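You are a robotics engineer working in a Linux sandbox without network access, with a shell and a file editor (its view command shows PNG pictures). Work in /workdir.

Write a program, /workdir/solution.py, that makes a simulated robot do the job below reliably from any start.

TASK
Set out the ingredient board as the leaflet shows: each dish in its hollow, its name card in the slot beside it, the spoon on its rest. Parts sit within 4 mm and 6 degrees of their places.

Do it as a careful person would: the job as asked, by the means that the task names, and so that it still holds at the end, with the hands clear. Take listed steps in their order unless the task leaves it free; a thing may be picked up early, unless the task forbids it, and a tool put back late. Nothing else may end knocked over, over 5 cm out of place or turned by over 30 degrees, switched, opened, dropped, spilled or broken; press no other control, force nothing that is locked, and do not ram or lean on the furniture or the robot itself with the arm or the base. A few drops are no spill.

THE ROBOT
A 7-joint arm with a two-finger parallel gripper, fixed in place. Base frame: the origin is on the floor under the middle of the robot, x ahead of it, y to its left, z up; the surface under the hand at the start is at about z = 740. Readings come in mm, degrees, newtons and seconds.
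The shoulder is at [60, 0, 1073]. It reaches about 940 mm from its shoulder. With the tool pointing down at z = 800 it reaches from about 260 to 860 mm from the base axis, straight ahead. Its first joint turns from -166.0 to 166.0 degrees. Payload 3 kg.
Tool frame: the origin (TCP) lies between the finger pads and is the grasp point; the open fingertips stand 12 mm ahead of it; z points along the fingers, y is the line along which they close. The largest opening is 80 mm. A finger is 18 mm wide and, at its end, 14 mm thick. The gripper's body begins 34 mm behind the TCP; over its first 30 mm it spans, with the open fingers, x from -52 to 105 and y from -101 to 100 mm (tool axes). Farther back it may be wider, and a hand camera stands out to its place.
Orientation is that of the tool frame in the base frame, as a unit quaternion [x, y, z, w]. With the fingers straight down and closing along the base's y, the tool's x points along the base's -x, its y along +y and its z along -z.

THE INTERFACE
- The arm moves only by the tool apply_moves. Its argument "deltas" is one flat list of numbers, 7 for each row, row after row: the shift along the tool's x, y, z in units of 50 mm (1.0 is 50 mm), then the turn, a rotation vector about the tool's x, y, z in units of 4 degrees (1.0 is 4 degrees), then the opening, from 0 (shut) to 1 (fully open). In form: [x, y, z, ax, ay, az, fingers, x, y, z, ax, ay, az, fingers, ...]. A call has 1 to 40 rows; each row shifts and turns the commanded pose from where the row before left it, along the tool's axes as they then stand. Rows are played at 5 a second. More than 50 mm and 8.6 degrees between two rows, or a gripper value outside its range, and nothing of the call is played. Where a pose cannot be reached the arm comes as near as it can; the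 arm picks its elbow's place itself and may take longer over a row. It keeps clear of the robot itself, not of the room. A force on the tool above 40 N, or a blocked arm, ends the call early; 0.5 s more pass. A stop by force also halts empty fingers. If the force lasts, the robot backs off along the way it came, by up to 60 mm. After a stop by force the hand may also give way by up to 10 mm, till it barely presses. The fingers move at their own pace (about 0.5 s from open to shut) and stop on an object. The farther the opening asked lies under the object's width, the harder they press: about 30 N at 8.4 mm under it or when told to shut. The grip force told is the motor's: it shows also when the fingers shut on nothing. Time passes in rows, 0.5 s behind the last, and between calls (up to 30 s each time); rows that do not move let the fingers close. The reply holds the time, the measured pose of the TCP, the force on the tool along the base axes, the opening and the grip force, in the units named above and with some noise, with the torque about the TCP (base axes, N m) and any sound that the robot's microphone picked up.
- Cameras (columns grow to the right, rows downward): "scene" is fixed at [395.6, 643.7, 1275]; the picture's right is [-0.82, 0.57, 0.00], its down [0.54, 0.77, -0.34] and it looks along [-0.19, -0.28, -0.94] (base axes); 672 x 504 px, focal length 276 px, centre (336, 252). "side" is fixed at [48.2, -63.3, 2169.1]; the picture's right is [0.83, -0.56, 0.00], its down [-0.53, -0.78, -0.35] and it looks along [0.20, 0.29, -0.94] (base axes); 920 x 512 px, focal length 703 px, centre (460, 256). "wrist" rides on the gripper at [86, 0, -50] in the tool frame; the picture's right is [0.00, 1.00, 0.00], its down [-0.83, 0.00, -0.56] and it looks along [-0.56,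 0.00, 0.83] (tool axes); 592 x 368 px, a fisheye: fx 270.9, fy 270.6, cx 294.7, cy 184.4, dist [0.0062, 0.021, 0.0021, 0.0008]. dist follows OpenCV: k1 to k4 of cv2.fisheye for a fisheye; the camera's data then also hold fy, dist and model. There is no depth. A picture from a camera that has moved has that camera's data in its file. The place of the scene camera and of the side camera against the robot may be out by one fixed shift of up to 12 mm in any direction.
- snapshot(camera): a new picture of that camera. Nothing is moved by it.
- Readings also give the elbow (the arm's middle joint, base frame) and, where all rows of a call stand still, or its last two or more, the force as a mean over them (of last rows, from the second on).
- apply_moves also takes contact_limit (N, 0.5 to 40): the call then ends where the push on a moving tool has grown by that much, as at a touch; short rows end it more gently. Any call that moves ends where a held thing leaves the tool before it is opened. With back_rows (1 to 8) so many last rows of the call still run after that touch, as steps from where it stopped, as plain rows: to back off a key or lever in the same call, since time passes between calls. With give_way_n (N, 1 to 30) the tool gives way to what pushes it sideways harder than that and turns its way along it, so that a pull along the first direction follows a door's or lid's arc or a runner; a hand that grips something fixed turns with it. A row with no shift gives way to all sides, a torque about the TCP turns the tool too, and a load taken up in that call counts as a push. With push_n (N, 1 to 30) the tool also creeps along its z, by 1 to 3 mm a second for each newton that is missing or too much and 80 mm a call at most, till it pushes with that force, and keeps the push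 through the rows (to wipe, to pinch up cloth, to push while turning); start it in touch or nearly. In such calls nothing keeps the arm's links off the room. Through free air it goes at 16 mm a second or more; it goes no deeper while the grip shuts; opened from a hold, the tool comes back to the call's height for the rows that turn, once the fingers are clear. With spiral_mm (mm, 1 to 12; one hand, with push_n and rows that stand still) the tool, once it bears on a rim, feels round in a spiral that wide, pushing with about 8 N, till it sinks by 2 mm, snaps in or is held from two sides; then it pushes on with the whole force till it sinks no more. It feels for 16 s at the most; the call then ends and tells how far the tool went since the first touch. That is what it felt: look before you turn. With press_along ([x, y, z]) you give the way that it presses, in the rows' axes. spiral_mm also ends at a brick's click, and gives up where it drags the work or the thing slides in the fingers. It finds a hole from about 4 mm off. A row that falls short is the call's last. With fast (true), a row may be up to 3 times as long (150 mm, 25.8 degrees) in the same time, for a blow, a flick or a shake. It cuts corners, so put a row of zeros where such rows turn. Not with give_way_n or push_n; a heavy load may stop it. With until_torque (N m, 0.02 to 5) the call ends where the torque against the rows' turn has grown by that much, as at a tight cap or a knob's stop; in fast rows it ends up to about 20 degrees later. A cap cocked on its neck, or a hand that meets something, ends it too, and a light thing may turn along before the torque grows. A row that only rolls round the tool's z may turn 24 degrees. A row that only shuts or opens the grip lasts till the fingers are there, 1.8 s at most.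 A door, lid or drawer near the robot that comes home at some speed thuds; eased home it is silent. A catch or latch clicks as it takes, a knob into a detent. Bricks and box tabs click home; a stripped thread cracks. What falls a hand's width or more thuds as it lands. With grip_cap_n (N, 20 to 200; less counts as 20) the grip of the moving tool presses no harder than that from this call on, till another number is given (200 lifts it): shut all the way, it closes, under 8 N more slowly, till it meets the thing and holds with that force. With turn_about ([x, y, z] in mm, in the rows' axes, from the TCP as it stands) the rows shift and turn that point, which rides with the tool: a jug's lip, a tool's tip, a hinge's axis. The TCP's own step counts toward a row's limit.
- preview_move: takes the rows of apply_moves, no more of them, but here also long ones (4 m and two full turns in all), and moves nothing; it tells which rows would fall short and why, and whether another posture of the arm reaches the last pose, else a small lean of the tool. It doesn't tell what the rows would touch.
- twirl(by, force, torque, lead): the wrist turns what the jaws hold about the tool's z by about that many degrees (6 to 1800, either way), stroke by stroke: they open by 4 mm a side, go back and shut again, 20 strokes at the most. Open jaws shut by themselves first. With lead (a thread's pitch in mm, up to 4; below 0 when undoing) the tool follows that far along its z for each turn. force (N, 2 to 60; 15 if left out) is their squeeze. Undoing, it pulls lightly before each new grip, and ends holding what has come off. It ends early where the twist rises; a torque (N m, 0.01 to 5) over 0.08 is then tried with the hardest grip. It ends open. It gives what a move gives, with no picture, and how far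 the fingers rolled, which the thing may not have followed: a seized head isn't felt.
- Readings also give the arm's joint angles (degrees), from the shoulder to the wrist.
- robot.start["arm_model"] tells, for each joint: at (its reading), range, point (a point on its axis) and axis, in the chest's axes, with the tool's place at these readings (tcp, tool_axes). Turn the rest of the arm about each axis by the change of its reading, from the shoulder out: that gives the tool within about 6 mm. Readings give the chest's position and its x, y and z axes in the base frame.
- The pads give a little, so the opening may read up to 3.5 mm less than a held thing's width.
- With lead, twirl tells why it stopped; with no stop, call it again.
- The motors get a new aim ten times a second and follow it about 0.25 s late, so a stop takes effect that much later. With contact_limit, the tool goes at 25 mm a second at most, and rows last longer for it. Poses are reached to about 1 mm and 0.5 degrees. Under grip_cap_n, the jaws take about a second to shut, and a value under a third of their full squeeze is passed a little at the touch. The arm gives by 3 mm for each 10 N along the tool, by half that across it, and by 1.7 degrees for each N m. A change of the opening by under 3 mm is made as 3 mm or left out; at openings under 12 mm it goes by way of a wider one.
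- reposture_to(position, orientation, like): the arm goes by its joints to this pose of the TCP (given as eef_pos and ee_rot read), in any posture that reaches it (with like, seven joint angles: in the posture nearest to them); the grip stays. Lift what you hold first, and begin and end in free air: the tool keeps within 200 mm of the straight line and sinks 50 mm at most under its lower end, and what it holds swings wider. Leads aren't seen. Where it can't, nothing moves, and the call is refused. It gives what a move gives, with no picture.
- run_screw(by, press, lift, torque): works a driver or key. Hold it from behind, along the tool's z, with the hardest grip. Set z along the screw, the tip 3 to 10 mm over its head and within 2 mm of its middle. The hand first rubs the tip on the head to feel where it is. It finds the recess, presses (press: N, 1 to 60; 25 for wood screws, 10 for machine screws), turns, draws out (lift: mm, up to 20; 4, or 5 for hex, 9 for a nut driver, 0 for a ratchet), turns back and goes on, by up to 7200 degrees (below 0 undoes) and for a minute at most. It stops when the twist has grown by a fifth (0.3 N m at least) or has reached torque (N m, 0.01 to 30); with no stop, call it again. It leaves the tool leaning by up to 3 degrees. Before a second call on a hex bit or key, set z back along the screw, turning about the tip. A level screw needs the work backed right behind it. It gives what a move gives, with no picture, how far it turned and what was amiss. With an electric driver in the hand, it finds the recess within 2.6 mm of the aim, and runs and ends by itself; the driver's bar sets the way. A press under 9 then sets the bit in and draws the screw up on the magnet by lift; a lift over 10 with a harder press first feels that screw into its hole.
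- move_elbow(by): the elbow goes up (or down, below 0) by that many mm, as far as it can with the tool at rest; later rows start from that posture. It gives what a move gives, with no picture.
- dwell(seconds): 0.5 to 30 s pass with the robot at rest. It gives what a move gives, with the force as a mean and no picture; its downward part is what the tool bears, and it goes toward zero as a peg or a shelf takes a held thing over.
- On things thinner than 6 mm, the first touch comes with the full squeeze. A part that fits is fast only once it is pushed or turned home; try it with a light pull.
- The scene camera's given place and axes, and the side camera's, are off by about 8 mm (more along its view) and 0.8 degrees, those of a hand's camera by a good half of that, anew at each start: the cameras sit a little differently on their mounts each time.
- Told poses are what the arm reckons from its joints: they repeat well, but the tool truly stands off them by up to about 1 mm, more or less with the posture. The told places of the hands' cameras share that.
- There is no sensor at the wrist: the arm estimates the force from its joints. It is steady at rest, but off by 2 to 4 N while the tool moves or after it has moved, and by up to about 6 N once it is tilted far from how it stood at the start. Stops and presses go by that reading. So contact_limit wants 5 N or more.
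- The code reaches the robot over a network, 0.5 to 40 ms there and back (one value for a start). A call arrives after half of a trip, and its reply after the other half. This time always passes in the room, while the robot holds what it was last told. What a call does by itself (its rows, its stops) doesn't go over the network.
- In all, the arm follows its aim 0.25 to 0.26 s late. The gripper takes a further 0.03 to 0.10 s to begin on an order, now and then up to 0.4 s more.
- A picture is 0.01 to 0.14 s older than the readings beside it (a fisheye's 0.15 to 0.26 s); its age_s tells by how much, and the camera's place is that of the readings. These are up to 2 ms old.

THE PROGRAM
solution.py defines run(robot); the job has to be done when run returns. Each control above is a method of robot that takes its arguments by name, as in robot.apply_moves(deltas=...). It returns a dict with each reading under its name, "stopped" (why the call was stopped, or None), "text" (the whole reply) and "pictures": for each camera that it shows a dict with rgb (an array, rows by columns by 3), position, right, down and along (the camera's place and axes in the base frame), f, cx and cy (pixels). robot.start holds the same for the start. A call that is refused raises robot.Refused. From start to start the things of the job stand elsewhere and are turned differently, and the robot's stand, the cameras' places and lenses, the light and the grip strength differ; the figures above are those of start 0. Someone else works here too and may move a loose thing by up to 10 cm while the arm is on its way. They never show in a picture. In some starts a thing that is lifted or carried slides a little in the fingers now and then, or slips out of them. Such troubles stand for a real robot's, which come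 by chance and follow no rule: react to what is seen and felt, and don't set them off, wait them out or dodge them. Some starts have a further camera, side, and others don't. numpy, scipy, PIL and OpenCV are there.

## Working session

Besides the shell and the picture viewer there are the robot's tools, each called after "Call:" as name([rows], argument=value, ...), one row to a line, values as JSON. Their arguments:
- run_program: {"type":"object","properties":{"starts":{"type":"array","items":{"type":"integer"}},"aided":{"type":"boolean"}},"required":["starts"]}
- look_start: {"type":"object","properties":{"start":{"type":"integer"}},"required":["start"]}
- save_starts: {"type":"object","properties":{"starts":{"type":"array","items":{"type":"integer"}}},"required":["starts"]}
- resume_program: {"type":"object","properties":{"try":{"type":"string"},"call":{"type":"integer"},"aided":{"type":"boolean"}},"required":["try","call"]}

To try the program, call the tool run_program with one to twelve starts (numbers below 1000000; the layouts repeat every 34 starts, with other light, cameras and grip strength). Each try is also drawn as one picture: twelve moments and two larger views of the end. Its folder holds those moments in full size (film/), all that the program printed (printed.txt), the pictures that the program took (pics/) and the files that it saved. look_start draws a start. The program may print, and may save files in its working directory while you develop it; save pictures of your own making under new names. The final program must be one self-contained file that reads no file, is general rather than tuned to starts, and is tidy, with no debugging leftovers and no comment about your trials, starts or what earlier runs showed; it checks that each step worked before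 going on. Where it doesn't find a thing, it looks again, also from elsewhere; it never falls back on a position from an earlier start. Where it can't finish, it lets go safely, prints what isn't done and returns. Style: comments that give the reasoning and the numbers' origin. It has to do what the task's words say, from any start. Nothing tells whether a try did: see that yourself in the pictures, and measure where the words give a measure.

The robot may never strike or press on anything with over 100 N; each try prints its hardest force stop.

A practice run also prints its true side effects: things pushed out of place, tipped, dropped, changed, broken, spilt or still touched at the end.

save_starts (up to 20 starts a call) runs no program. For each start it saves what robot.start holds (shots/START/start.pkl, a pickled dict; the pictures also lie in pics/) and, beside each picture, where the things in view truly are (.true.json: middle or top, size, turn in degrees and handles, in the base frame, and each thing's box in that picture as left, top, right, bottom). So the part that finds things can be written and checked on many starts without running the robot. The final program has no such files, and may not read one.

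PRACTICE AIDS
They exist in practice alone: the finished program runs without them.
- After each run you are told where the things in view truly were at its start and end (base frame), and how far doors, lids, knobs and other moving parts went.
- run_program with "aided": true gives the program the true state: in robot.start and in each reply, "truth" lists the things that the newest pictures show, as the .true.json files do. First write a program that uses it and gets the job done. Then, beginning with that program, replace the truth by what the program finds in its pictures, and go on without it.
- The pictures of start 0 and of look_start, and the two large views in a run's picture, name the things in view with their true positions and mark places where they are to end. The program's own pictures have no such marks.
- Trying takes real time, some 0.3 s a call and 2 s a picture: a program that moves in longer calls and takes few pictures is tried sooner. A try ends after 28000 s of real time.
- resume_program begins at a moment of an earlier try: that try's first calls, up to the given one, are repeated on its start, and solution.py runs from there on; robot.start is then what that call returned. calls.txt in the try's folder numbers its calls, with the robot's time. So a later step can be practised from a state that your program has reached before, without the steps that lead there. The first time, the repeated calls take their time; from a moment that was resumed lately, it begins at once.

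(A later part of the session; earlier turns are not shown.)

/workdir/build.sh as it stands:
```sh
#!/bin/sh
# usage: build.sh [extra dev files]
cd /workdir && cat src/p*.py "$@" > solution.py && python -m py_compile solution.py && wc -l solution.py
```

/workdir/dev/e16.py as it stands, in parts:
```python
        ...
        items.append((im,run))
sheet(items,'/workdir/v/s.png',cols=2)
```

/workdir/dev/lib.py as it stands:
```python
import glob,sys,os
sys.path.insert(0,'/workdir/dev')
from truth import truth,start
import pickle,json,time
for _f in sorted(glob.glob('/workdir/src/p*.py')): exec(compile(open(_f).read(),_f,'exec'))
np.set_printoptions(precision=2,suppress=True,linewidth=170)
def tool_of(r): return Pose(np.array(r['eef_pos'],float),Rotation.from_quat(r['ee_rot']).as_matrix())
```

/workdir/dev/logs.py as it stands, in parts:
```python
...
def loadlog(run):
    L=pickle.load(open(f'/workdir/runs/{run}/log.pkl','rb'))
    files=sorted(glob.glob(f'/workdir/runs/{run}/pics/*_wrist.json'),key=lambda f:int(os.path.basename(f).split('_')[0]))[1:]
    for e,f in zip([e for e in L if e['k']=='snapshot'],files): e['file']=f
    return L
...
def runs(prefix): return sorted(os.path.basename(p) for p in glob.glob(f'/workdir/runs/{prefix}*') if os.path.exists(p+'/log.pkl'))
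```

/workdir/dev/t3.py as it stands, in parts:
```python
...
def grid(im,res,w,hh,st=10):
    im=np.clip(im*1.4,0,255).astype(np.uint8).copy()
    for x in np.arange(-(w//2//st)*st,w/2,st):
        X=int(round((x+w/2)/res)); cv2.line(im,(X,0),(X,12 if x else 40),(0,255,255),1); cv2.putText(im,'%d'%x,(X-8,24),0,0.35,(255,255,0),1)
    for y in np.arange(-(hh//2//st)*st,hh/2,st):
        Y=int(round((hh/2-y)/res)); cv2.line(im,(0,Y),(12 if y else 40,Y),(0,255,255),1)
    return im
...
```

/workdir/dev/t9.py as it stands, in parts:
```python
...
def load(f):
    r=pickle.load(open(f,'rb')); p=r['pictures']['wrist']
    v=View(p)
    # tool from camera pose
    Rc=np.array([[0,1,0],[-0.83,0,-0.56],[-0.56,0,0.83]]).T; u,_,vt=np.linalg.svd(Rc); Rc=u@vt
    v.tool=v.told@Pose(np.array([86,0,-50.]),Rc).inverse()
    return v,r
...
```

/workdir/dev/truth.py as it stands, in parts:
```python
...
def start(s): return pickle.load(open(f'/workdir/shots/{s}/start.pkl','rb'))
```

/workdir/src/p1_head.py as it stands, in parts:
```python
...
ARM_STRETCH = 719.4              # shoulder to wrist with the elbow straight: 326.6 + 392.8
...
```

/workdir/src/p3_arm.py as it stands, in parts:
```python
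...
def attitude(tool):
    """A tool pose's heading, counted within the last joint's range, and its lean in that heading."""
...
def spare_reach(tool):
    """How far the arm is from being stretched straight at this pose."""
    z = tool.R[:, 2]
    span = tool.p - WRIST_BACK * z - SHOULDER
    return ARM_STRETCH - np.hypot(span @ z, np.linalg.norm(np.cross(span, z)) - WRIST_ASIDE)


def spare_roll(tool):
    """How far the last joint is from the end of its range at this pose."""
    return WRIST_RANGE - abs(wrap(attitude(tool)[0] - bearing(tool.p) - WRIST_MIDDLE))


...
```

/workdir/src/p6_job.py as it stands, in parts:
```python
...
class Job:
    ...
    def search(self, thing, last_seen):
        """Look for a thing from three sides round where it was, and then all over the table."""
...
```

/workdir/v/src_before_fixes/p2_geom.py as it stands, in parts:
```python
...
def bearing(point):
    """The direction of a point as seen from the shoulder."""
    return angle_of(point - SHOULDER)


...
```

```bash
cd /workdir && cat dev/exp3.py && ./build.sh dev/spy.py dev/exp3.py
```

```text
plain_work=Job.work
def work(self):
    plain_work(self)
    arm=self.arm; spy=arm.robot; print('--- lean tests at',spy.n)
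    plain_sits=Job.sits_well
    for k,card in enumerate(self.cards*2):
        place=card.place(self.board); sign=(1,-1)[k//7]; way=card.outward(self.board)*sign
        card.pose=place
        press=self.planner.press(card,place.shifted(UP*42+4*card.outward(self.board)),attitude(arm.aim)[0])
        arm.opening=0.0; self.travel(within_reach(Pose(at_height(press.p,TRAVEL_Z),press.R),1.0)); arm.go(press.shifted(UP*10),20.0)
        touched=arm.feel(press.shifted(-UP*5),1.5); dz=arm.tool.p[2]-press.p[2]
        arm.go(arm.aim.shifted(-UP*1.0),1.0); f=spy.last['force'][2]; arm.go(arm.aim.shifted(way*(4.2,5.2)[k%2]),1.5); arm.rise(TRAVEL_Z)
        rec=[]
        def sits(s,thing,seen):
            rec.append((spy.T[tname(thing)]['tilt'],seen and round(float(np.degrees(seen.pose.R[:,2]@way)),1))); return plain_sits(s,thing,seen)
        Job.sits_well=sits
        try: self.inspect(card)
        except Trouble as e: rec.append(str(e))
        Job.sits_well=plain_sits
        print('L',card.name[:3],sign,round(press.tilt),rec)
Job.work=work
1539 solution.py
```

Call:
run_program(starts=[42,43], aided=true)

```text
start 42: the program ran to its end; ended at 747 s after 528 calls; force stops 0; side effects: none; picture: runs/019_start42/film.png
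truly, at the start (base frame, mm): ingredient board middle [504.0, 319.0, 756.0], turned 132.0 degrees; pointing spoon middle [198.0, 451.0, 754.0], turned 42.0 degrees; potato portion dish middle [248.0, 672.0, 771.0], turned -48.0 degrees; potato name card middle [640.0, 36.0, 765.0], turned -45.0 degrees; tomato portion dish middle [752.0, 16.0, 765.0], turned 118.0 degrees; tomato name card middle [770.0, 166.0, 765.0], turned -45.0 degrees; chilli portion dish middle [381.0, 618.0, 765.0], turned 160.0 degrees; chilli name card middle [705.0, 101.0, 765.0], turned -45.0 degrees; ginger portion dish middle [678.0, -86.0, 765.0], turned 80.0 degrees; ginger name card middle [607.0, 4.0, 765.0], turned -45.0 degrees; onion portion dish middle [282.0, 534.0, 765.0], turned -48.0 degrees; onion name card middle [803.0, 199.0, 765.0], turned -45.0 degrees; fenugreek portion dish middle [872.0, 87.0, 771.0], turned -45.0 degrees; fenugreek name card middle [738.0, 134.0, 765.0], turned -45.0 degrees; carrot portion dish middle [115.0, 551.0, 771.0], turned -48.0 degrees; carrot name card middle [672.0, 69.0, 765.0], turned -45.0 degrees
truly, at the end (base frame, mm): ingredient board middle [504.0, 319.0, 756.0], turned 132.0 degrees; pointing spoon middle [510.0, 529.0, 768.0], turned 132.0 degrees; potato portion dish middle [459.0, 279.0, 775.0], turned -47.0 degrees; potato name card middle [396.0, 222.0, 769.0], turned -48.0 degrees; tomato portion dish middle [523.0, 167.0, 769.0], turned 119.0 degrees; tomato name card middle [481.0, 128.0, 769.0], turned -48.0 degrees; chilli portion dish middle [356.0, 353.0, 769.0], turned 161.0 degrees; chilli name card middle [313.0, 314.0, 769.0], turned -48.0 degrees; ginger portion dish middle [615.0, 199.0, 769.0],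 turned 80.0 degrees; ginger name card middle [669.0, 233.0, 769.0], turned -48.0 degrees; onion portion dish middle [397.0, 443.0, 769.0], turned -48.0 degrees; onion name card middle [436.0, 493.0, 769.0], turned -48.0 degrees; fenugreek portion dish middle [598.0, 311.0, 775.0], turned -47.0 degrees; fenugreek name card middle [649.0, 374.0, 769.0], turned -48.0 degrees; carrot portion dish middle [506.0, 413.0, 775.0], turned -59.0 degrees; carrot name card middle [579.0, 453.0, 769.0], turned -48.0 degrees
  ~~ slide 170 set_out/take potato dish [-1.0, 26.0, 74.0] tilt 0 w 0.0
  stop 170 set_out/take potato dish stopped in row 8: the held thing left the tool; the commanded pose is now the measured one
potato dish: a move was stopped: stopped in row 8: the held thing left the tool; the commanded pose is now the measured one
  >> 174 set_out/search potato dish
--- lean tests at 419
L tom 1 0 [(7, 6.0), (8, 7.2), (0, -1.5)]
L pot 1 0 [(8, 7.4), (0, -1.7)]
L chi 1 0 [(6, 6.3), (0, -0.1)]
L gin 1 0 [(7, 7.8), (0, -2.4)]
Stopped: the arm could not reach a pose
The board is set out.
calls 528 clock 746.6

start 43: the program ran to its end; ended at 813 s after 575 calls; force stops 0; side effects: none; picture: runs/019_start43/film.png
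truly, at the start (base frame, mm): ingredient board middle [439.0, 248.0, 756.0], turned -45.0 degrees; pointing spoon middle [184.0, 409.0, 754.0], turned 47.0 degrees; potato portion dish middle [192.0, 612.0, 771.0], turned -122.0 degrees; potato name card middle [610.0, 9.0, 765.0], turned -46.0 degrees; tomato portion dish middle [751.0, -33.0, 765.0], turned -46.0 degrees; tomato name card middle [742.0, 137.0, 765.0], turned -46.0 degrees; chilli portion dish middle [346.0, 580.0, 765.0], turned -110.0 degrees; chilli name card middle [676.0, 73.0, 765.0], turned -46.0 degrees; ginger portion dish middle [705.0, -132.0, 765.0], turned -142.0 degrees; ginger name card middle [577.0, -23.0, 765.0], turned -46.0 degrees; onion portion dish middle [261.0, 499.0, 765.0], turned -43.0 degrees; onion name card middle [775.0, 169.0, 765.0], turned -46.0 degrees; fenugreek portion dish middle [843.0, 56.0, 771.0], turned -46.0 degrees; fenugreek name card middle [709.0, 105.0, 765.0], turned -46.0 degrees; carrot portion dish middle [77.0, 462.0, 771.0], turned -7.0 degrees; carrot name card middle [643.0, 41.0, 765.0], turned -46.0 degrees
truly, at the end (base frame, mm): ingredient board middle [439.0, 248.0, 756.0], turned -45.0 degrees; pointing spoon middle [442.0, 38.0, 768.0], turned -45.0 degrees; potato portion dish middle [480.0, 289.0, 775.0], turned -124.0 degrees; potato name card middle [540.0, 351.0, 769.0], turned -45.0 degrees; tomato portion dish middle [411.0, 398.0, 769.0], turned -47.0 degrees; tomato name card middle [452.0, 438.0, 769.0], turned -45.0 degrees; chilli portion dish middle [589.0, 221.0, 769.0], turned -91.0 degrees; chilli name card middle [628.0, 262.0, 769.0], turned -45.0 degrees; ginger portion dish middle [318.0, 362.0, 769.0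], turned -141.0 degrees; ginger name card middle [270.0, 325.0, 769.0], turned -45.0 degrees; onion portion dish middle [554.0, 131.0, 769.0], turned -44.0 degrees; onion name card middle [517.0, 77.0, 769.0], turned -45.0 degrees; fenugreek portion dish middle [344.0, 251.0, 775.0], turned -56.0 degrees; fenugreek name card middle [297.0, 183.0, 769.0], turned -45.0 degrees; carrot portion dish middle [439.0, 152.0, 775.0], turned -7.0 degrees; carrot name card middle [372.0, 109.0, 769.0], turned -45.0 degrees
  >> 290 set_out/inspect/straighten onion card
  >> 302 set_out/inspect/straighten onion card
  >> 314 set_out/inspect/straighten onion card
--- lean tests at 437
L tom 1 0 [(4, 5.5), (3, -3.4)]
L pot 1 0 [(7, 7.3), (0, -1.1)]
L chi 1 0 [(4, 4.3), (8, 7.3), (3, -2.0)]
L gin 1 0 [(7, 7.8), (2, -3.4)]
L oni 1 0 [(8, 8.6), (0, -2.0)]
  stop 572  stopped in row 7: the arm was blocked (arm near the robot's body); the commanded pose is now the measured one
  stop 574  stopped in row 5: the arm was blocked (arm near the robot's body); the commanded pose is now the measured one
Stopped: a move was stopped: stopped in row 5: the arm was blocked (arm near the robot's body); the commanded pose is now the measured one
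The board is set out.
calls 575 clock 812.6
```

```bash
cd /workdir/dev && cat logs.py e13.py; python e13.py 019_start42 520 530 "" | cut -c1-260; python e13.py 019_start43 565 576 "" | cut -c1-260
```

```text
from lib import *
def loadlog(run):
    L=pickle.load(open(f'/workdir/runs/{run}/log.pkl','rb'))
    files=sorted(glob.glob(f'/workdir/runs/{run}/pics/*_wrist.json'),key=lambda f:int(os.path.basename(f).split('_')[0]))[1:]
    for e,f in zip([e for e in L if e['k']=='snapshot'],files): e['file']=f
    return L
def getview(run,e,mount=None):
    j=json.load(open(e['file']))
    j['rgb']=cv2.imread(e['file'][:-4]+'png')[:,:,::-1]
    v=View(j,tool_of(e),e['gripper_width'])
    return v.mount(mount) if mount is not None else v
def mount_of(L): return [e['mount'] for e in L if 'mount' in e][-1]
def board_of(L): return Pose(*[e['board'] for e in L if 'board' in e][-1])
RUNS=['012_start0','013_start11','013_start4','013_start29','013_start28']
def tp(t): return upright([*t['centre'][:2],t['foot_top_z'][0]],t['yaw'])
def tname(t): return {'Dish':t.name+' portion dish','Card':t.name+' name card','Spoon':'pointing spoon'}[type(t).__name__]
class Run:
    def __init__(s,run):
        s.name=run; s.L=loadlog(run); s.m=mount_of(s.L); s.B=board_of(s.L); s.snaps=[e for e in s.L if 'file' in e]
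        s.B=[Pose(*e['board']) for e in s.L if 'board' in e][0]
        if os.path.exists(f'/workdir/v/cal_{run}.pkl'): p,Rm,s.m=pickle.load(open(f'/workdir/v/cal_{run}.pkl','rb')); s.B=Pose(p,Rm)
        s.table=s.B if s.B.R[:,1]@level(bearing(s.B.p))>0 else s.B@upright(np.zeros(3),180)
        v=getview(run,s.snaps[0],s.m); rgb,seen=v.plan(s.B,200,150,4); s.hue=np.median(hues(rgb[seen]),0)
    def view(s,e):
        v=getview(s.name,e,s.m); v.board_hue=np.float32(s.hue); return v
THINGS=[Dish(n) for n in NAMES]+[Card(n) for n in NAMES]+[Spoon()]
def draw(v,t,pose,col=(0,255,0),im=None):
    im=v.rgb.copy() if im is None else im
    for p in v.project(pose.point(t.outline(pose.local(v.pose.p))[0])):
        x,y=np.round(p).astype(int)
        if 0<=x<im.shape[1] and 0<=y<im.shape[0]: im[y,x]=col
    return im
def true_board(T):
    b=T['ingredient board']; return upright([*b['centre'][:2],758.2],b['yaw'])
def err(t,T,B):
    q=T[tname(t)]; e=t.place(B).local(q['centre'])-UP*t.height/2
    return e,(0 if isinstance(t,Dish) else wrap(2*(q['yaw']-B.yaw))/2),q['tilt']
def runs(prefix): return sorted(os.path.basename(p) for p in glob.glob(f'/workdir/runs/{prefix}*') if os.path.exists(p+'/log.pkl'))
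from logs import *
run,a,b,name=sys.argv[1],int(sys.argv[2]),int(sys.argv[3]),sys.argv[4]
L=loadlog(run); B=[Pose(*e['board']) for e in L if 'board' in e][0]; t=[t for t in THINGS if t.label==name][0]
for e in L[a-1:b]:
    x,y,tl=err(t,e['T'],B); o=t.place(B).inverse()@tool_of(e)
    print(e['n'],e['k'][:5],e['tag'][-28:-5],x.round(1),'t',tl,'tcp',o.p.round(1),'w',e['gripper_width'],e['force'],bool(e['stopped']))Traceback (most recent call last):
  File "/workdir/dev/e13.py", line 3, in <module>
    L=loadlog(run); B=[Pose(*e['board']) for e in L if 'board' in e][0]; t=[t for t in THINGS if t.label==name][0]
                                                                           ~~~~~~~~~~~~~~~~~~~~~~~~~~~~~~~~~~~~^^^
IndexError: list index out of range
Traceback (most recent call last):
  File "/workdir/dev/e13.py", line 3, in <module>
    L=loadlog(run); B=[Pose(*e['board']) for e in L if 'board' in e][0]; t=[t for t in THINGS if t.label==name][0]
                                                                           ~~~~~~~~~~~~~~~~~~~~~~~~~~~~~~~~~~~~^^^
IndexError: list index out of range
```

```bash
cd /workdir/dev && cat > e24.py <<'EOF'
from logs import *
run,a,b=sys.argv[1],int(sys.argv[2]),int(sys.argv[3])
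L=loadlog(run)
import re
for e in L[a-1:b]:
    t=tool_of(e); h,l=attitude(t)
    j=re.search(r'joint angles: (\[.*?\])',e['text']); el=re.search(r'elbow: (\[.*?\])',e['text'])
    print(e['n'],e['k'][:5],e['tag'][-28:],t.p.round(0),'head',round(h-bearing(t.p)),l.round(0),'reach',round(spare_reach(t)),'roll',round(spare_roll(t)),j and j.group(1),el and el.group(1),(e['stopped'] or '')[:60])
EOF
python e24.py 019_start42 518 530; python e24.py 019_start43 562 576; python e13.py 019_start43 270 330 "onion card"; tail -5 ../runs/019_start42/calls.txt | cut -c1-400
```

```text
518 apply spect/straighten ginger card [677. 239. 801.] head 111 [0. 0. 0.] reach 142 roll 98 [154.3, -62.7, -123.0, 95.9, -61.4, 58.1, -78.4] [362.0, -67.9, 1178.1] stopped in row 17: the force on the tool changed by as much 
519 apply spect/straighten ginger card [677. 239. 801.] head 111 [-0.  0.  0.] reach 142 roll 98 [154.3, -62.6, -123.0, 96.1, -61.5, 58.0, -78.3] [361.0, -68.1, 1178.1] 
520 apply spect/straighten ginger card [673. 236. 802.] head 111 [-0. -0.  0.] reach 147 roll 98 [153.4, -62.1, -122.8, 97.4, -61.6, 57.6, -78.0] [358.9, -72.9, 1181.0] 
521 apply spect/straighten ginger card [672. 235. 883.] head 111 [0. 0. 0.] reach 152 roll 98 [149.2, -56.2, -115.7, 98.9, -56.6, 63.8, -79.8] [341.0, -81.3, 1219.1] 
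522 apply inspect ginger card [672. 235. 883.] head 111 [0. 0. 0.] reach 151 roll 98 [149.2, -56.2, -115.7, 98.9, -56.6, 63.8, -79.8] [341.0, -81.3, 1219.1] 
523 dwell inspect ginger card [672. 235. 883.] head 111 [0. 0. 0.] reach 151 roll 98 [149.2, -56.2, -115.7, 98.9, -56.6, 63.8, -79.8] [341.0, -81.3, 1219.1] 
524 snaps inspect ginger card [672. 235. 883.] head 111 [0. 0. 0.] reach 151 roll 98 [149.2, -56.2, -115.7, 98.9, -56.6, 63.8, -79.8] [341.0, -81.3, 1219.1] 
525 apply inspect ginger card [627. 194. 883.] head 113 [0. 0. 0.] reach 207 roll 96 [138.7, -50.6, -112.6, 112.3, -56.4, 59.0, -78.8] [309.2, -117.2, 1248.9] 
526 dwell inspect ginger card [627. 195. 883.] head 113 [0. 0. 0.] reach 207 roll 96 [138.7, -50.6, -112.6, 112.3, -56.3, 59.0, -78.8] [309.2, -117.2, 1248.9] 
527 snaps inspect ginger card [627. 195. 883.] head 113 [0. 0. 0.] reach 207 roll 96 [138.7, -50.6, -112.6, 112.3, -56.3, 59.0, -78.8] [309.2, -117.2, 1248.9] 
528 apply  [459. 464. 884.] head 82 [-0.  0.  0.] reach 195 roll 127 [163.7, -84.1, -91.3, 107.5, -84.9, 86.9, -40.6] [385.0, -8.9, 1102.9] 
562 apply nspect/straighten onion card [513.  76. 802.] head 126 [-0.  0.  0.] reach 343 roll 83 [-55.7, 36.6, 57.4, 139.2, -61.1, 35.1, -83.4] [243.9, -146.1, 1300.0] 
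563 apply nspect/straighten onion card [513.  76. 884.] head 125 [0. 0. 0.] reach 348 roll 84 [-72.6, 28.6, 78.2, 142.3, -45.6, 41.1, -93.4] [187.0, -134.0, 1342.1] 
564 apply inspect onion card [513.  76. 884.] head 125 [0. 0. 0.] reach 348 roll 84 [-72.6, 28.6, 78.2, 142.3, -45.6, 41.1, -93.4] [187.0, -134.0, 1342.1] 
565 dwell inspect onion card [513.  76. 884.] head 125 [0. 0. 0.] reach 348 roll 84 [-72.6, 28.6, 78.2, 142.3, -45.6, 41.1, -93.4] [187.0, -134.0, 1342.1] 
566 snaps inspect onion card [513.  76. 884.] head 125 [0. 0. 0.] reach 348 roll 84 [-72.6, 28.6, 78.2, 142.3, -45.6, 41.1, -93.4] [187.0, -134.0, 1342.1] 
567 apply inspect onion card [470.  34. 884.] head 130 [-0.  0.  0.] reach 396 roll 79 [-91.8, 28.1, 89.9, 150.9, -48.0, 39.5, -96.5] [138.1, -151.9, 1351.9] 
568 dwell inspect onion card [471.  34. 884.] head 130 [-0.  0.  0.] reach 396 roll 79 [-91.7, 28.1, 89.9, 150.8, -47.9, 39.5, -96.4] [138.0, -151.0, 1352.0] 
569 snaps inspect onion card [471.  34. 884.] head 130 [-0.  0.  0.] reach 396 roll 79 [-91.7, 28.1, 89.9, 150.8, -47.9, 39.5, -96.4] [138.0, -151.0, 1352.0] 
570 apply  [293. 181. 884.] head 97 [-0.  0.  0.] reach 511 roll 112 [-98.1, 32.3, 122.0, 171.5, -48.7, 37.5, -64.6] [110.9, -140.0, 1362.7] 
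571 apply  [294. 181. 812.] head 97 [ 0. -0.  0.] reach 504 roll 112 [-60.6, 3.8, 90.3, 172.6, -25.3, 8.4, -80.3] [141.9, 22.9, 1387.9] 
572 apply  [293. 181. 805.] head 97 [ 0. -0.  0.] reach 503 roll 112 [-27.2, 3.4, 57.3, 172.4, -24.7, 6.5, -80.3] [148.1, 32.9, 1386.0] stopped in row 7: the arm was blocked (arm near the robot's 
573 apply  [293. 181. 804.] head 97 [ 0. -0.  0.] reach 503 roll 112 [-24.9, 3.9, 54.3, 172.2, -27.2, 6.4, -78.6] [150.9, 32.0, 1385.0] 
574 apply  [292. 180. 804.] head 97 [ 0. -0.  0.] reach 505 roll 112 [-25.7, 3.6, 55.0, 172.6, -26.6, 6.2, -79.3] [150.0, 31.9, 1385.0] stopped in row 5: the arm was blocked (arm near the robot's 
575 apply  [292. 180. 885.] head 97 [-0. -0.  0.] reach 513 roll 112 [2.4, -28.0, 47.2, 172.9, 39.3, 33.3, -123.3] [-41.0, 56.0, 1377.9] 
270 dwell set_out/take onion [119.8 247.5  -3.7] t 0 tcp [119.  248.2  63. ] w 18.1 [0.2, -1.3, -0.3] False
271 snaps set_out/take onion [119.8 247.5  -3.7] t 0 tcp [119.  248.2  63. ] w 18.1 [0.2, -1.3, -0.3] False
272 apply set_out/take onion [119.8 247.5  -3.7] t 0 tcp [120.1 248.5  58.1] w 18.1 [0.0, -1.4, 0.9] False
273 apply set_out/take onion [119.8 247.5  -3.7] t 0 tcp [119.1 248.9  32.4] w 18.1 [1.6, 0.2, 0.3] False
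274 apply set_out/take onion [120.5 248.2  -3.7] t 0 tcp [119.1 248.9  32.5] w 2.6 [1.7, 0.3, 0.4] False
275 apply set_out/take onion [120.5 248.2  99.3] t 0 tcp [119.1 248.5 135.4] w 2.6 [0.4, -1.2, -0.5] False
276 apply set_out/put/carry onion [  0.9 -14.1 100.3] t 1 tcp [ -0.2 -13.6 136.2] w 2.6 [1.2, 0.8, -1.9] False
277 dwell set_out/put/carry onion [  0.9 -14.1 100.3] t 1 tcp [ -0.3 -13.5 136.1] w 2.6 [1.2, 1.0, -1.8] False
278 snaps set_out/put/carry onion [  0.9 -14.1 100.3] t 1 tcp [ -0.3 -13.5 136.1] w 2.6 [1.2, 1.0, -1.8] False
279 apply et_out/put/insert onion [ 1.6 -0.6 46.3] t 0 tcp [ 0.8  0.4 82. ] w 2.6 [-0.2, -0.9, -0.4] False
280 apply et_out/put/insert onion [ 2.3  0.1 17.3] t 0 tcp [ 1.4  0.6 52.9] w 2.6 [1.0, 0.3, -2.1] False
281 apply et_out/put/insert onion [2.3 0.1 5.3] t 0 tcp [ 1.4  0.6 41.5] w 2.6 [0.4, -0.4, 0.7] False
282 apply set_out/put onion [2.3 0.1 0.3] t 1 tcp [ 1.4  0.6 41.5] w 5.0 [0.1, -0.1, 1.0] False
283 apply set_out/put onion [ 2.3 -1.3  0.3] t 3 tcp [ 1.4  0.6 41.5] w 8.2 [0.1, -0.1, 1.0] False
284 apply set_out/put onion [2.3 1.5 0.3] t 5 tcp [  1.2   0.4 136.9] w 8.2 [1.1, -2.7, -1.6] False
285 apply set_out/inspect onion [2.3 1.5 0.3] t 5 tcp [  1.2   0.4 136.9] w 40.2 [1.1, -2.8, -1.6] False
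286 dwell set_out/inspect onion [2.3 1.5 0.3] t 5 tcp [  1.2   0.4 136.9] w 40.2 [1.2, -2.7, -1.6] False
287 snaps set_out/inspect onion [2.3 1.5 0.3] t 5 tcp [  1.2   0.4 136.9] w 40.2 [1.2, -2.7, -1.6] False
288 apply set_out/inspect onion [2.3 1.5 0.3] t 5 tcp [  0.9 -59.5 136.8] w 40.2 [2.0, -0.4, -0.9] False
289 dwell set_out/inspect onion [2.3 1.5 0.3] t 5 tcp [  0.9 -59.5 136.7] w 40.2 [2.0, -0.4, -1.0] False
290 snaps set_out/inspect onion [2.3 1.5 0.3] t 5 tcp [  0.9 -59.5 136.7] w 40.2 [2.0, -0.4, -1.0] False
291 apply nspect/straighten onion [2.3 1.5 0.3] t 5 tcp [ -0.3   0.2 136.9] w 0.0 [0.2, 0.5, 0.1] False
292 apply nspect/straighten onion [2.3 1.5 0.3] t 5 tcp [-0.3  0.6 68.7] w 0.0 [0.0, -0.6, -1.6] False
293 apply nspect/straighten onion [1.6 2.2 0.3] t 6 tcp [-0.1  0.8 55.2] w 0.0 [2.1, 0.3, -0.2] True
294 apply nspect/straighten onion [2.3 1.5 0.3] t 6 tcp [ 0.1  0.2 54.9] w 0.0 [1.5, 1.1, 1.6] False
295 apply nspect/straighten onion [ 2.3 -1.3  0.3] t 3 tcp [ 0.  -5.4 55.1] w 0.0 [2.8, 0.7, 1.0] False
296 apply nspect/straighten onion [ 2.3 -1.3  0.3] t 3 tcp [  0.2  -5.  136.4] w 0.0 [-0.2, 0.3, -1.8] False
297 apply set_out/inspect onion [ 2.3 -1.3  0.3] t 3 tcp [  0.2  -5.  136.3] w 40.0 [-0.2, 0.3, -1.8] False
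298 dwell set_out/inspect onion [ 2.3 -1.3  0.3] t 3 tcp [  0.1  -4.9 136.3] w 40.0 [-0.1, 0.3, -1.8] False
299 snaps set_out/inspect onion [ 2.3 -1.3  0.3] t 3 tcp [  0.1  -4.9 136.3] w 40.0 [-0.1, 0.3, -1.8] False
300 apply set_out/inspect onion [ 2.3 -1.3  0.3] t 3 tcp [ -0.6 -64.9 136.6] w 40.0 [1.7, 0.4, -0.7] False
301 dwell set_out/inspect onion [ 2.3 -1.3  0.3] t 3 tcp [ -0.6 -64.8 136.6] w 40.0 [1.7, 0.4, -0.6] False
302 snaps set_out/inspect onion [ 2.3 -1.3  0.3] t 3 tcp [ -0.6 -64.8 136.6] w 40.0 [1.7, 0.4, -0.6] False
303 apply nspect/straighten onion [ 2.3 -1.3  0.3] t 3 tcp [  0.   -7.4 136.6] w 0.0 [1.9, -1.7, -0.7] False
304 apply nspect/straighten onion [ 2.3 -1.3  0.3] t 3 tcp [ 0.5 -7.5 68.5] w 0.0 [0.8, 0.6, -1.2] False
305 apply nspect/straighten onion [ 2.3 -1.3  0.3] t 2 tcp [ 0.9 -7.1 55.1] w 0.0 [1.0, 1.0, 0.3] True
306 apply nspect/straighten onion [ 1.6 -0.6  0.3] t 3 tcp [ 0.4 -7.5 55.1] w 0.0 [1.5, 0.6, 1.6] False
307 apply nspect/straighten onion [2.3 1.5 0.3] t 3 tcp [ 0.7 -3.7 55.1] w 0.0 [1.3, 0.0, 2.1] False
308 apply nspect/straighten onion [2.3 1.5 0.3] t 4 tcp [  0.5  -3.  136.3] w 0.0 [1.3, -1.7, -4.1] False
309 apply set_out/inspect onion [2.3 1.5 0.3] t 4 tcp [  0.5  -3.  136.3] w 40.0 [1.4, -1.7, -4.1] False
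310 dwell set_out/inspect onion [2.3 1.5 0.3] t 4 tcp [  0.5  -3.  136.3] w 40.0 [1.3, -1.7, -4.1] False
311 snaps set_out/inspect onion [2.3 1.5 0.3] t 4 tcp [  0.5  -3.  136.3] w 40.0 [1.3, -1.7, -4.1] False
312 apply set_out/inspect onion [2.3 1.5 0.3] t 4 tcp [ -0.1 -63.3 136.5] w 40.0 [0.6, -0.7, -2.9] False
313 dwell set_out/inspect onion [2.3 1.5 0.3] t 4 tcp [ -0.1 -63.2 136.4] w 40.0 [0.6, -0.7, -2.9] False
314 snaps set_out/inspect onion [2.3 1.5 0.3] t 4 tcp [ -0.1 -63.2 136.4] w 40.0 [0.6, -0.7, -2.9] False
315 apply nspect/straighten onion [2.3 1.5 0.3] t 4 tcp [ -0.5  -0.3 136. ] w 0.0 [-0.5, 0.1, -2.3] False
316 apply nspect/straighten onion [2.3 1.5 0.3] t 4 tcp [-0.3 -0.4 69.6] w 0.0 [-0.1, -1.6, -1.8] False
317 apply nspect/straighten onion [2.3 1.5 0.3] t 5 tcp [-0.7 -0.2 55.3] w 0.0 [0.7, -0.4, 0.8] True
318 apply nspect/straighten onion [2.3 1.5 0.3] t 5 tcp [-0.7 -0.1 55.2] w 0.0 [0.8, -0.3, 2.7] False
319 apply nspect/straighten onion [ 3.  -0.6  0.3] t 1 tcp [-0.6 -4.7 55.1] w 0.0 [2.4, 0.5, 2.1] False
320 apply nspect/straighten onion [2.3 0.1 0.3] t 0 tcp [ -0.3  -5.2 136.8] w 0.0 [-0.5, 1.2, -2.2] False
321 apply set_out/inspect onion [2.3 0.1 0.3] t 0 tcp [ -0.3  -5.2 136.8] w 40.0 [-0.4, 1.2, -1.9] False
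322 dwell set_out/inspect onion [2.3 0.1 0.3] t 0 tcp [ -0.3  -5.2 136.8] w 40.0 [-0.3, 1.2, -1.9] False
323 snaps set_out/inspect onion [2.3 0.1 0.3] t 0 tcp [ -0.3  -5.2 136.8] w 40.0 [-0.3, 1.2, -1.9] False
324 apply set_out/inspect onion [2.3 0.1 0.3] t 0 tcp [ -0.8 -64.5 136.5] w 40.0 [-1.9, 0.4, -1.4] False
325 dwell set_out/inspect onion [2.3 0.1 0.3] t 0 tcp [ -0.8 -64.6 136.5] w 40.0 [-2.0, 0.4, -1.4] False
326 snaps set_out/inspect onion [2.3 0.1 0.3] t 0 tcp [ -0.8 -64.6 136.5] w 40.0 [-2.0, 0.4, -1.4] False
327 apply set_out/take ginger [2.3 0.1 0.3] t 0 tcp [112.6 -86.9 137. ] w 17.9 [1.0, 1.4, -1.5] False
328 dwell set_out/take ginger [2.3 0.1 0.3] t 0 tcp [112.5 -86.9 136.5] w 17.9 [0.5, 1.4, -1.8] False
329 snaps set_out/take ginger [2.3 0.1 0.3] t 0 tcp [112.5 -86.9 136.5] w 17.9 [0.5, 1.4, -1.8] False
330 apply set_out/take ginger [2.3 0.1 0.3] t 0 tcp [114.6 -27.6  83.6] w 17.9 [0.7, -1.1, -2.5] False
524 741.1 s snapshot
525 742.7 s apply_moves
526 743.7 s dwell
527 743.8 s snapshot
528 746.6 s apply_moves
```

```bash
cd /workdir/dev && cat > e25.py <<'EOF'
from logs import *
import re
import matplotlib; matplotlib.use('Agg'); import matplotlib.pyplot as plt
R=[r for a in sys.argv[1:] for r in runs(a)]
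fig,ax=plt.subplots(len(R),1,figsize=(16,1.7*len(R)),squeeze=False)
for run,a in zip(R,ax[:,0]):
    L=loadlog(run); J=[];N=[];F=[];E=[];Bq=[]
    for e in L:
        j=re.search(r'joint angles: (\[.*?\])',e['text']); el=re.search(r'elbow: (\[.*?\])',e['text'])
        if not j: continue
        J.append(json.loads(j.group(1))); N.append(e['n']); t=tool_of(e); F.append(ARM_STRETCH-spare_reach(t)); E.append(json.loads(el.group(1))); Bq.append(bearing(t.p))
    J=np.array(J);E=np.array(E)
    a.plot(N,J[:,0],label='j1'); a.plot(N,J[:,1],label='j2'); a.plot(N,J[:,2],label='j3'); a.plot(N,Bq,'k:'); a.plot(N,E[:,2]-1300,'m--'); a.set_ylabel(run[4:]); a.grid()
    print(run,'min',J.min(0).round(),'max',J.max(0).round(),'fold',round(min(F)),'elbow z',E[:,2].min())
plt.tight_layout(); plt.savefig('/workdir/v/s.png',dpi=80)
EOF
python -c "import matplotlib" && python e25.py 015 016 017 018 019; python - <<'EOF'
import pickle
s=pickle.load(open('/workdir/shots/0/start.pkl','rb'))
print(s.keys()); print(s['arm_model'])
EOF
```

```text
dict_keys(['stopped', 'text', 'clock', 'eef_pos', 'ee_rot', 'force', 'torque', 'gripper_width', 'gripper_force', 'joint angles', 'elbow', 'chest position', 'chest axes', 'pictures', 'arm_model'])
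{'at': [63.22, -0.57, 0.66, 127.84, 0.0, 52.75, 63.89], 'range': [[-164.0, 164.0], [-99.0, 99.0], [-164.0, 164.0], [6.0, 174.0], [-164.0, 164.0], [-33.0, 179.0], [-209.0, 119.0]], 'point': [[60.0, 0.0, 0.0], [60.0, 0.0, 0.0], [58.6, -2.8, 316.0], [94.9, 71.2, 316.8], [251.4, 390.5, 150.0], [251.4, 390.5, 150.0], [290.2, 469.5, 43.0]], 'axis': [[0.0, 0.0, 1.0], [-0.8927, 0.4506, 0.0], [-0.0045, -0.0089, 1.0], [-0.8979, 0.4402, -0.0001], [0.3504, 0.7146, -0.6055], [-0.8979, 0.4403, -0.0001], [0.0, -0.0002, -1.0]], 'slides': [False, False, False, False, False, False, False], 'tcp': [290.2, 469.5, -57.0], 'tool_axes': [[-1.0, 0.0002, 0.0], [0.0002, 1.0, -0.0002], [0.0, -0.0002, -1.0]]}Traceback (most recent call last):
  File "<string>", line 1, in <module>
    import matplotlib
ModuleNotFoundError: No module named 'matplotlib'
```

```bash
cd /workdir/dev && cat > e25.py <<'EOF'
from logs import *
import re
R=[r for a in sys.argv[1:] for r in runs(a)]
H=120
im=np.full((H*len(R),1300,3),255,np.uint8)
for k,run in enumerate(R):
    L=loadlog(run); J=[];N=[];F=[];E=[];Bq=[]
    for e in L:
        j=re.search(r'joint angles: (\[.*?\])',e['text']); el=re.search(r'elbow: (\[.*?\])',e['text'])
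        if not j: continue
        J.append(json.loads(j.group(1))); N.append(e['n']); t=tool_of(e); F.append(ARM_STRETCH-spare_reach(t)); E.append(json.loads(el.group(1))); Bq.append(bearing(t.p))
    J=np.array(J);E=np.array(E);N=np.array(N)
    def pl(y,c): cv2.polylines(im,[np.stack([N*2+100,H*k+H/2-np.array(y)*H/380],1).astype(np.int32)],False,c,1,cv2.LINE_AA)
    pl(0*N,(200,200,200)); pl(J[:,0],(255,0,0)); pl(J[:,1],(0,160,0)); pl(J[:,2],(0,0,255)); pl(Bq,(0,0,0)); cv2.putText(im,run[4:],(2,H*k+H//2),0,0.5,(0,0,0)); im[H*k]=0
    print(run,'min',J.min(0).round(),'max',J.max(0).round(),'fold',round(min(F)),'elbow z',E[:,2].min())
cv2.imwrite('/workdir/v/s.png',im)
EOF
python e25.py 015 016 017 018 019
```

```text
017_start11 min [ -14.    0.  -26.   24.  -58.   10. -124.] max [ 64.  85.  45. 151.  35. 111.  81.] fold 340 elbow z 1017.0
017_start40 min [ -37.  -15.  -18.   50.  -42.    4. -129.] max [ 39.  66.  32. 168.  23. 108.  58.] fold 247 elbow z 1126.0
017_start41 min [ -16.   -5.   -6.   43.  -57.   10. -119.] max [ 72.  76.  38. 157.  26. 108.  62.] fold 307 elbow z 1072.1
018_start11 min [  -8.   -0.  -40.   26.  -58.   10. -129.] max [ 67.  85.  36. 152.  44. 111.  81.] fold 338 elbow z 1020.0
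018_start40 min [ -37.  -15.  -18.   50.  -35.    3. -129.] max [ 39.  66.  30. 168.  25. 107.  56.] fold 247 elbow z 1127.1
019_start42 min [ -22.  -84. -123.   49.  -85.   10. -144.] max [164.  64.  40. 167.  32. 109.  96.] fold 248 elbow z 1102.9
019_start43 min [ -98.  -32.  -10.   51.  -80.    5. -157.] max [ 55.  60. 122. 174.  43. 104.  53.] fold 201 elbow z 1165.1
```

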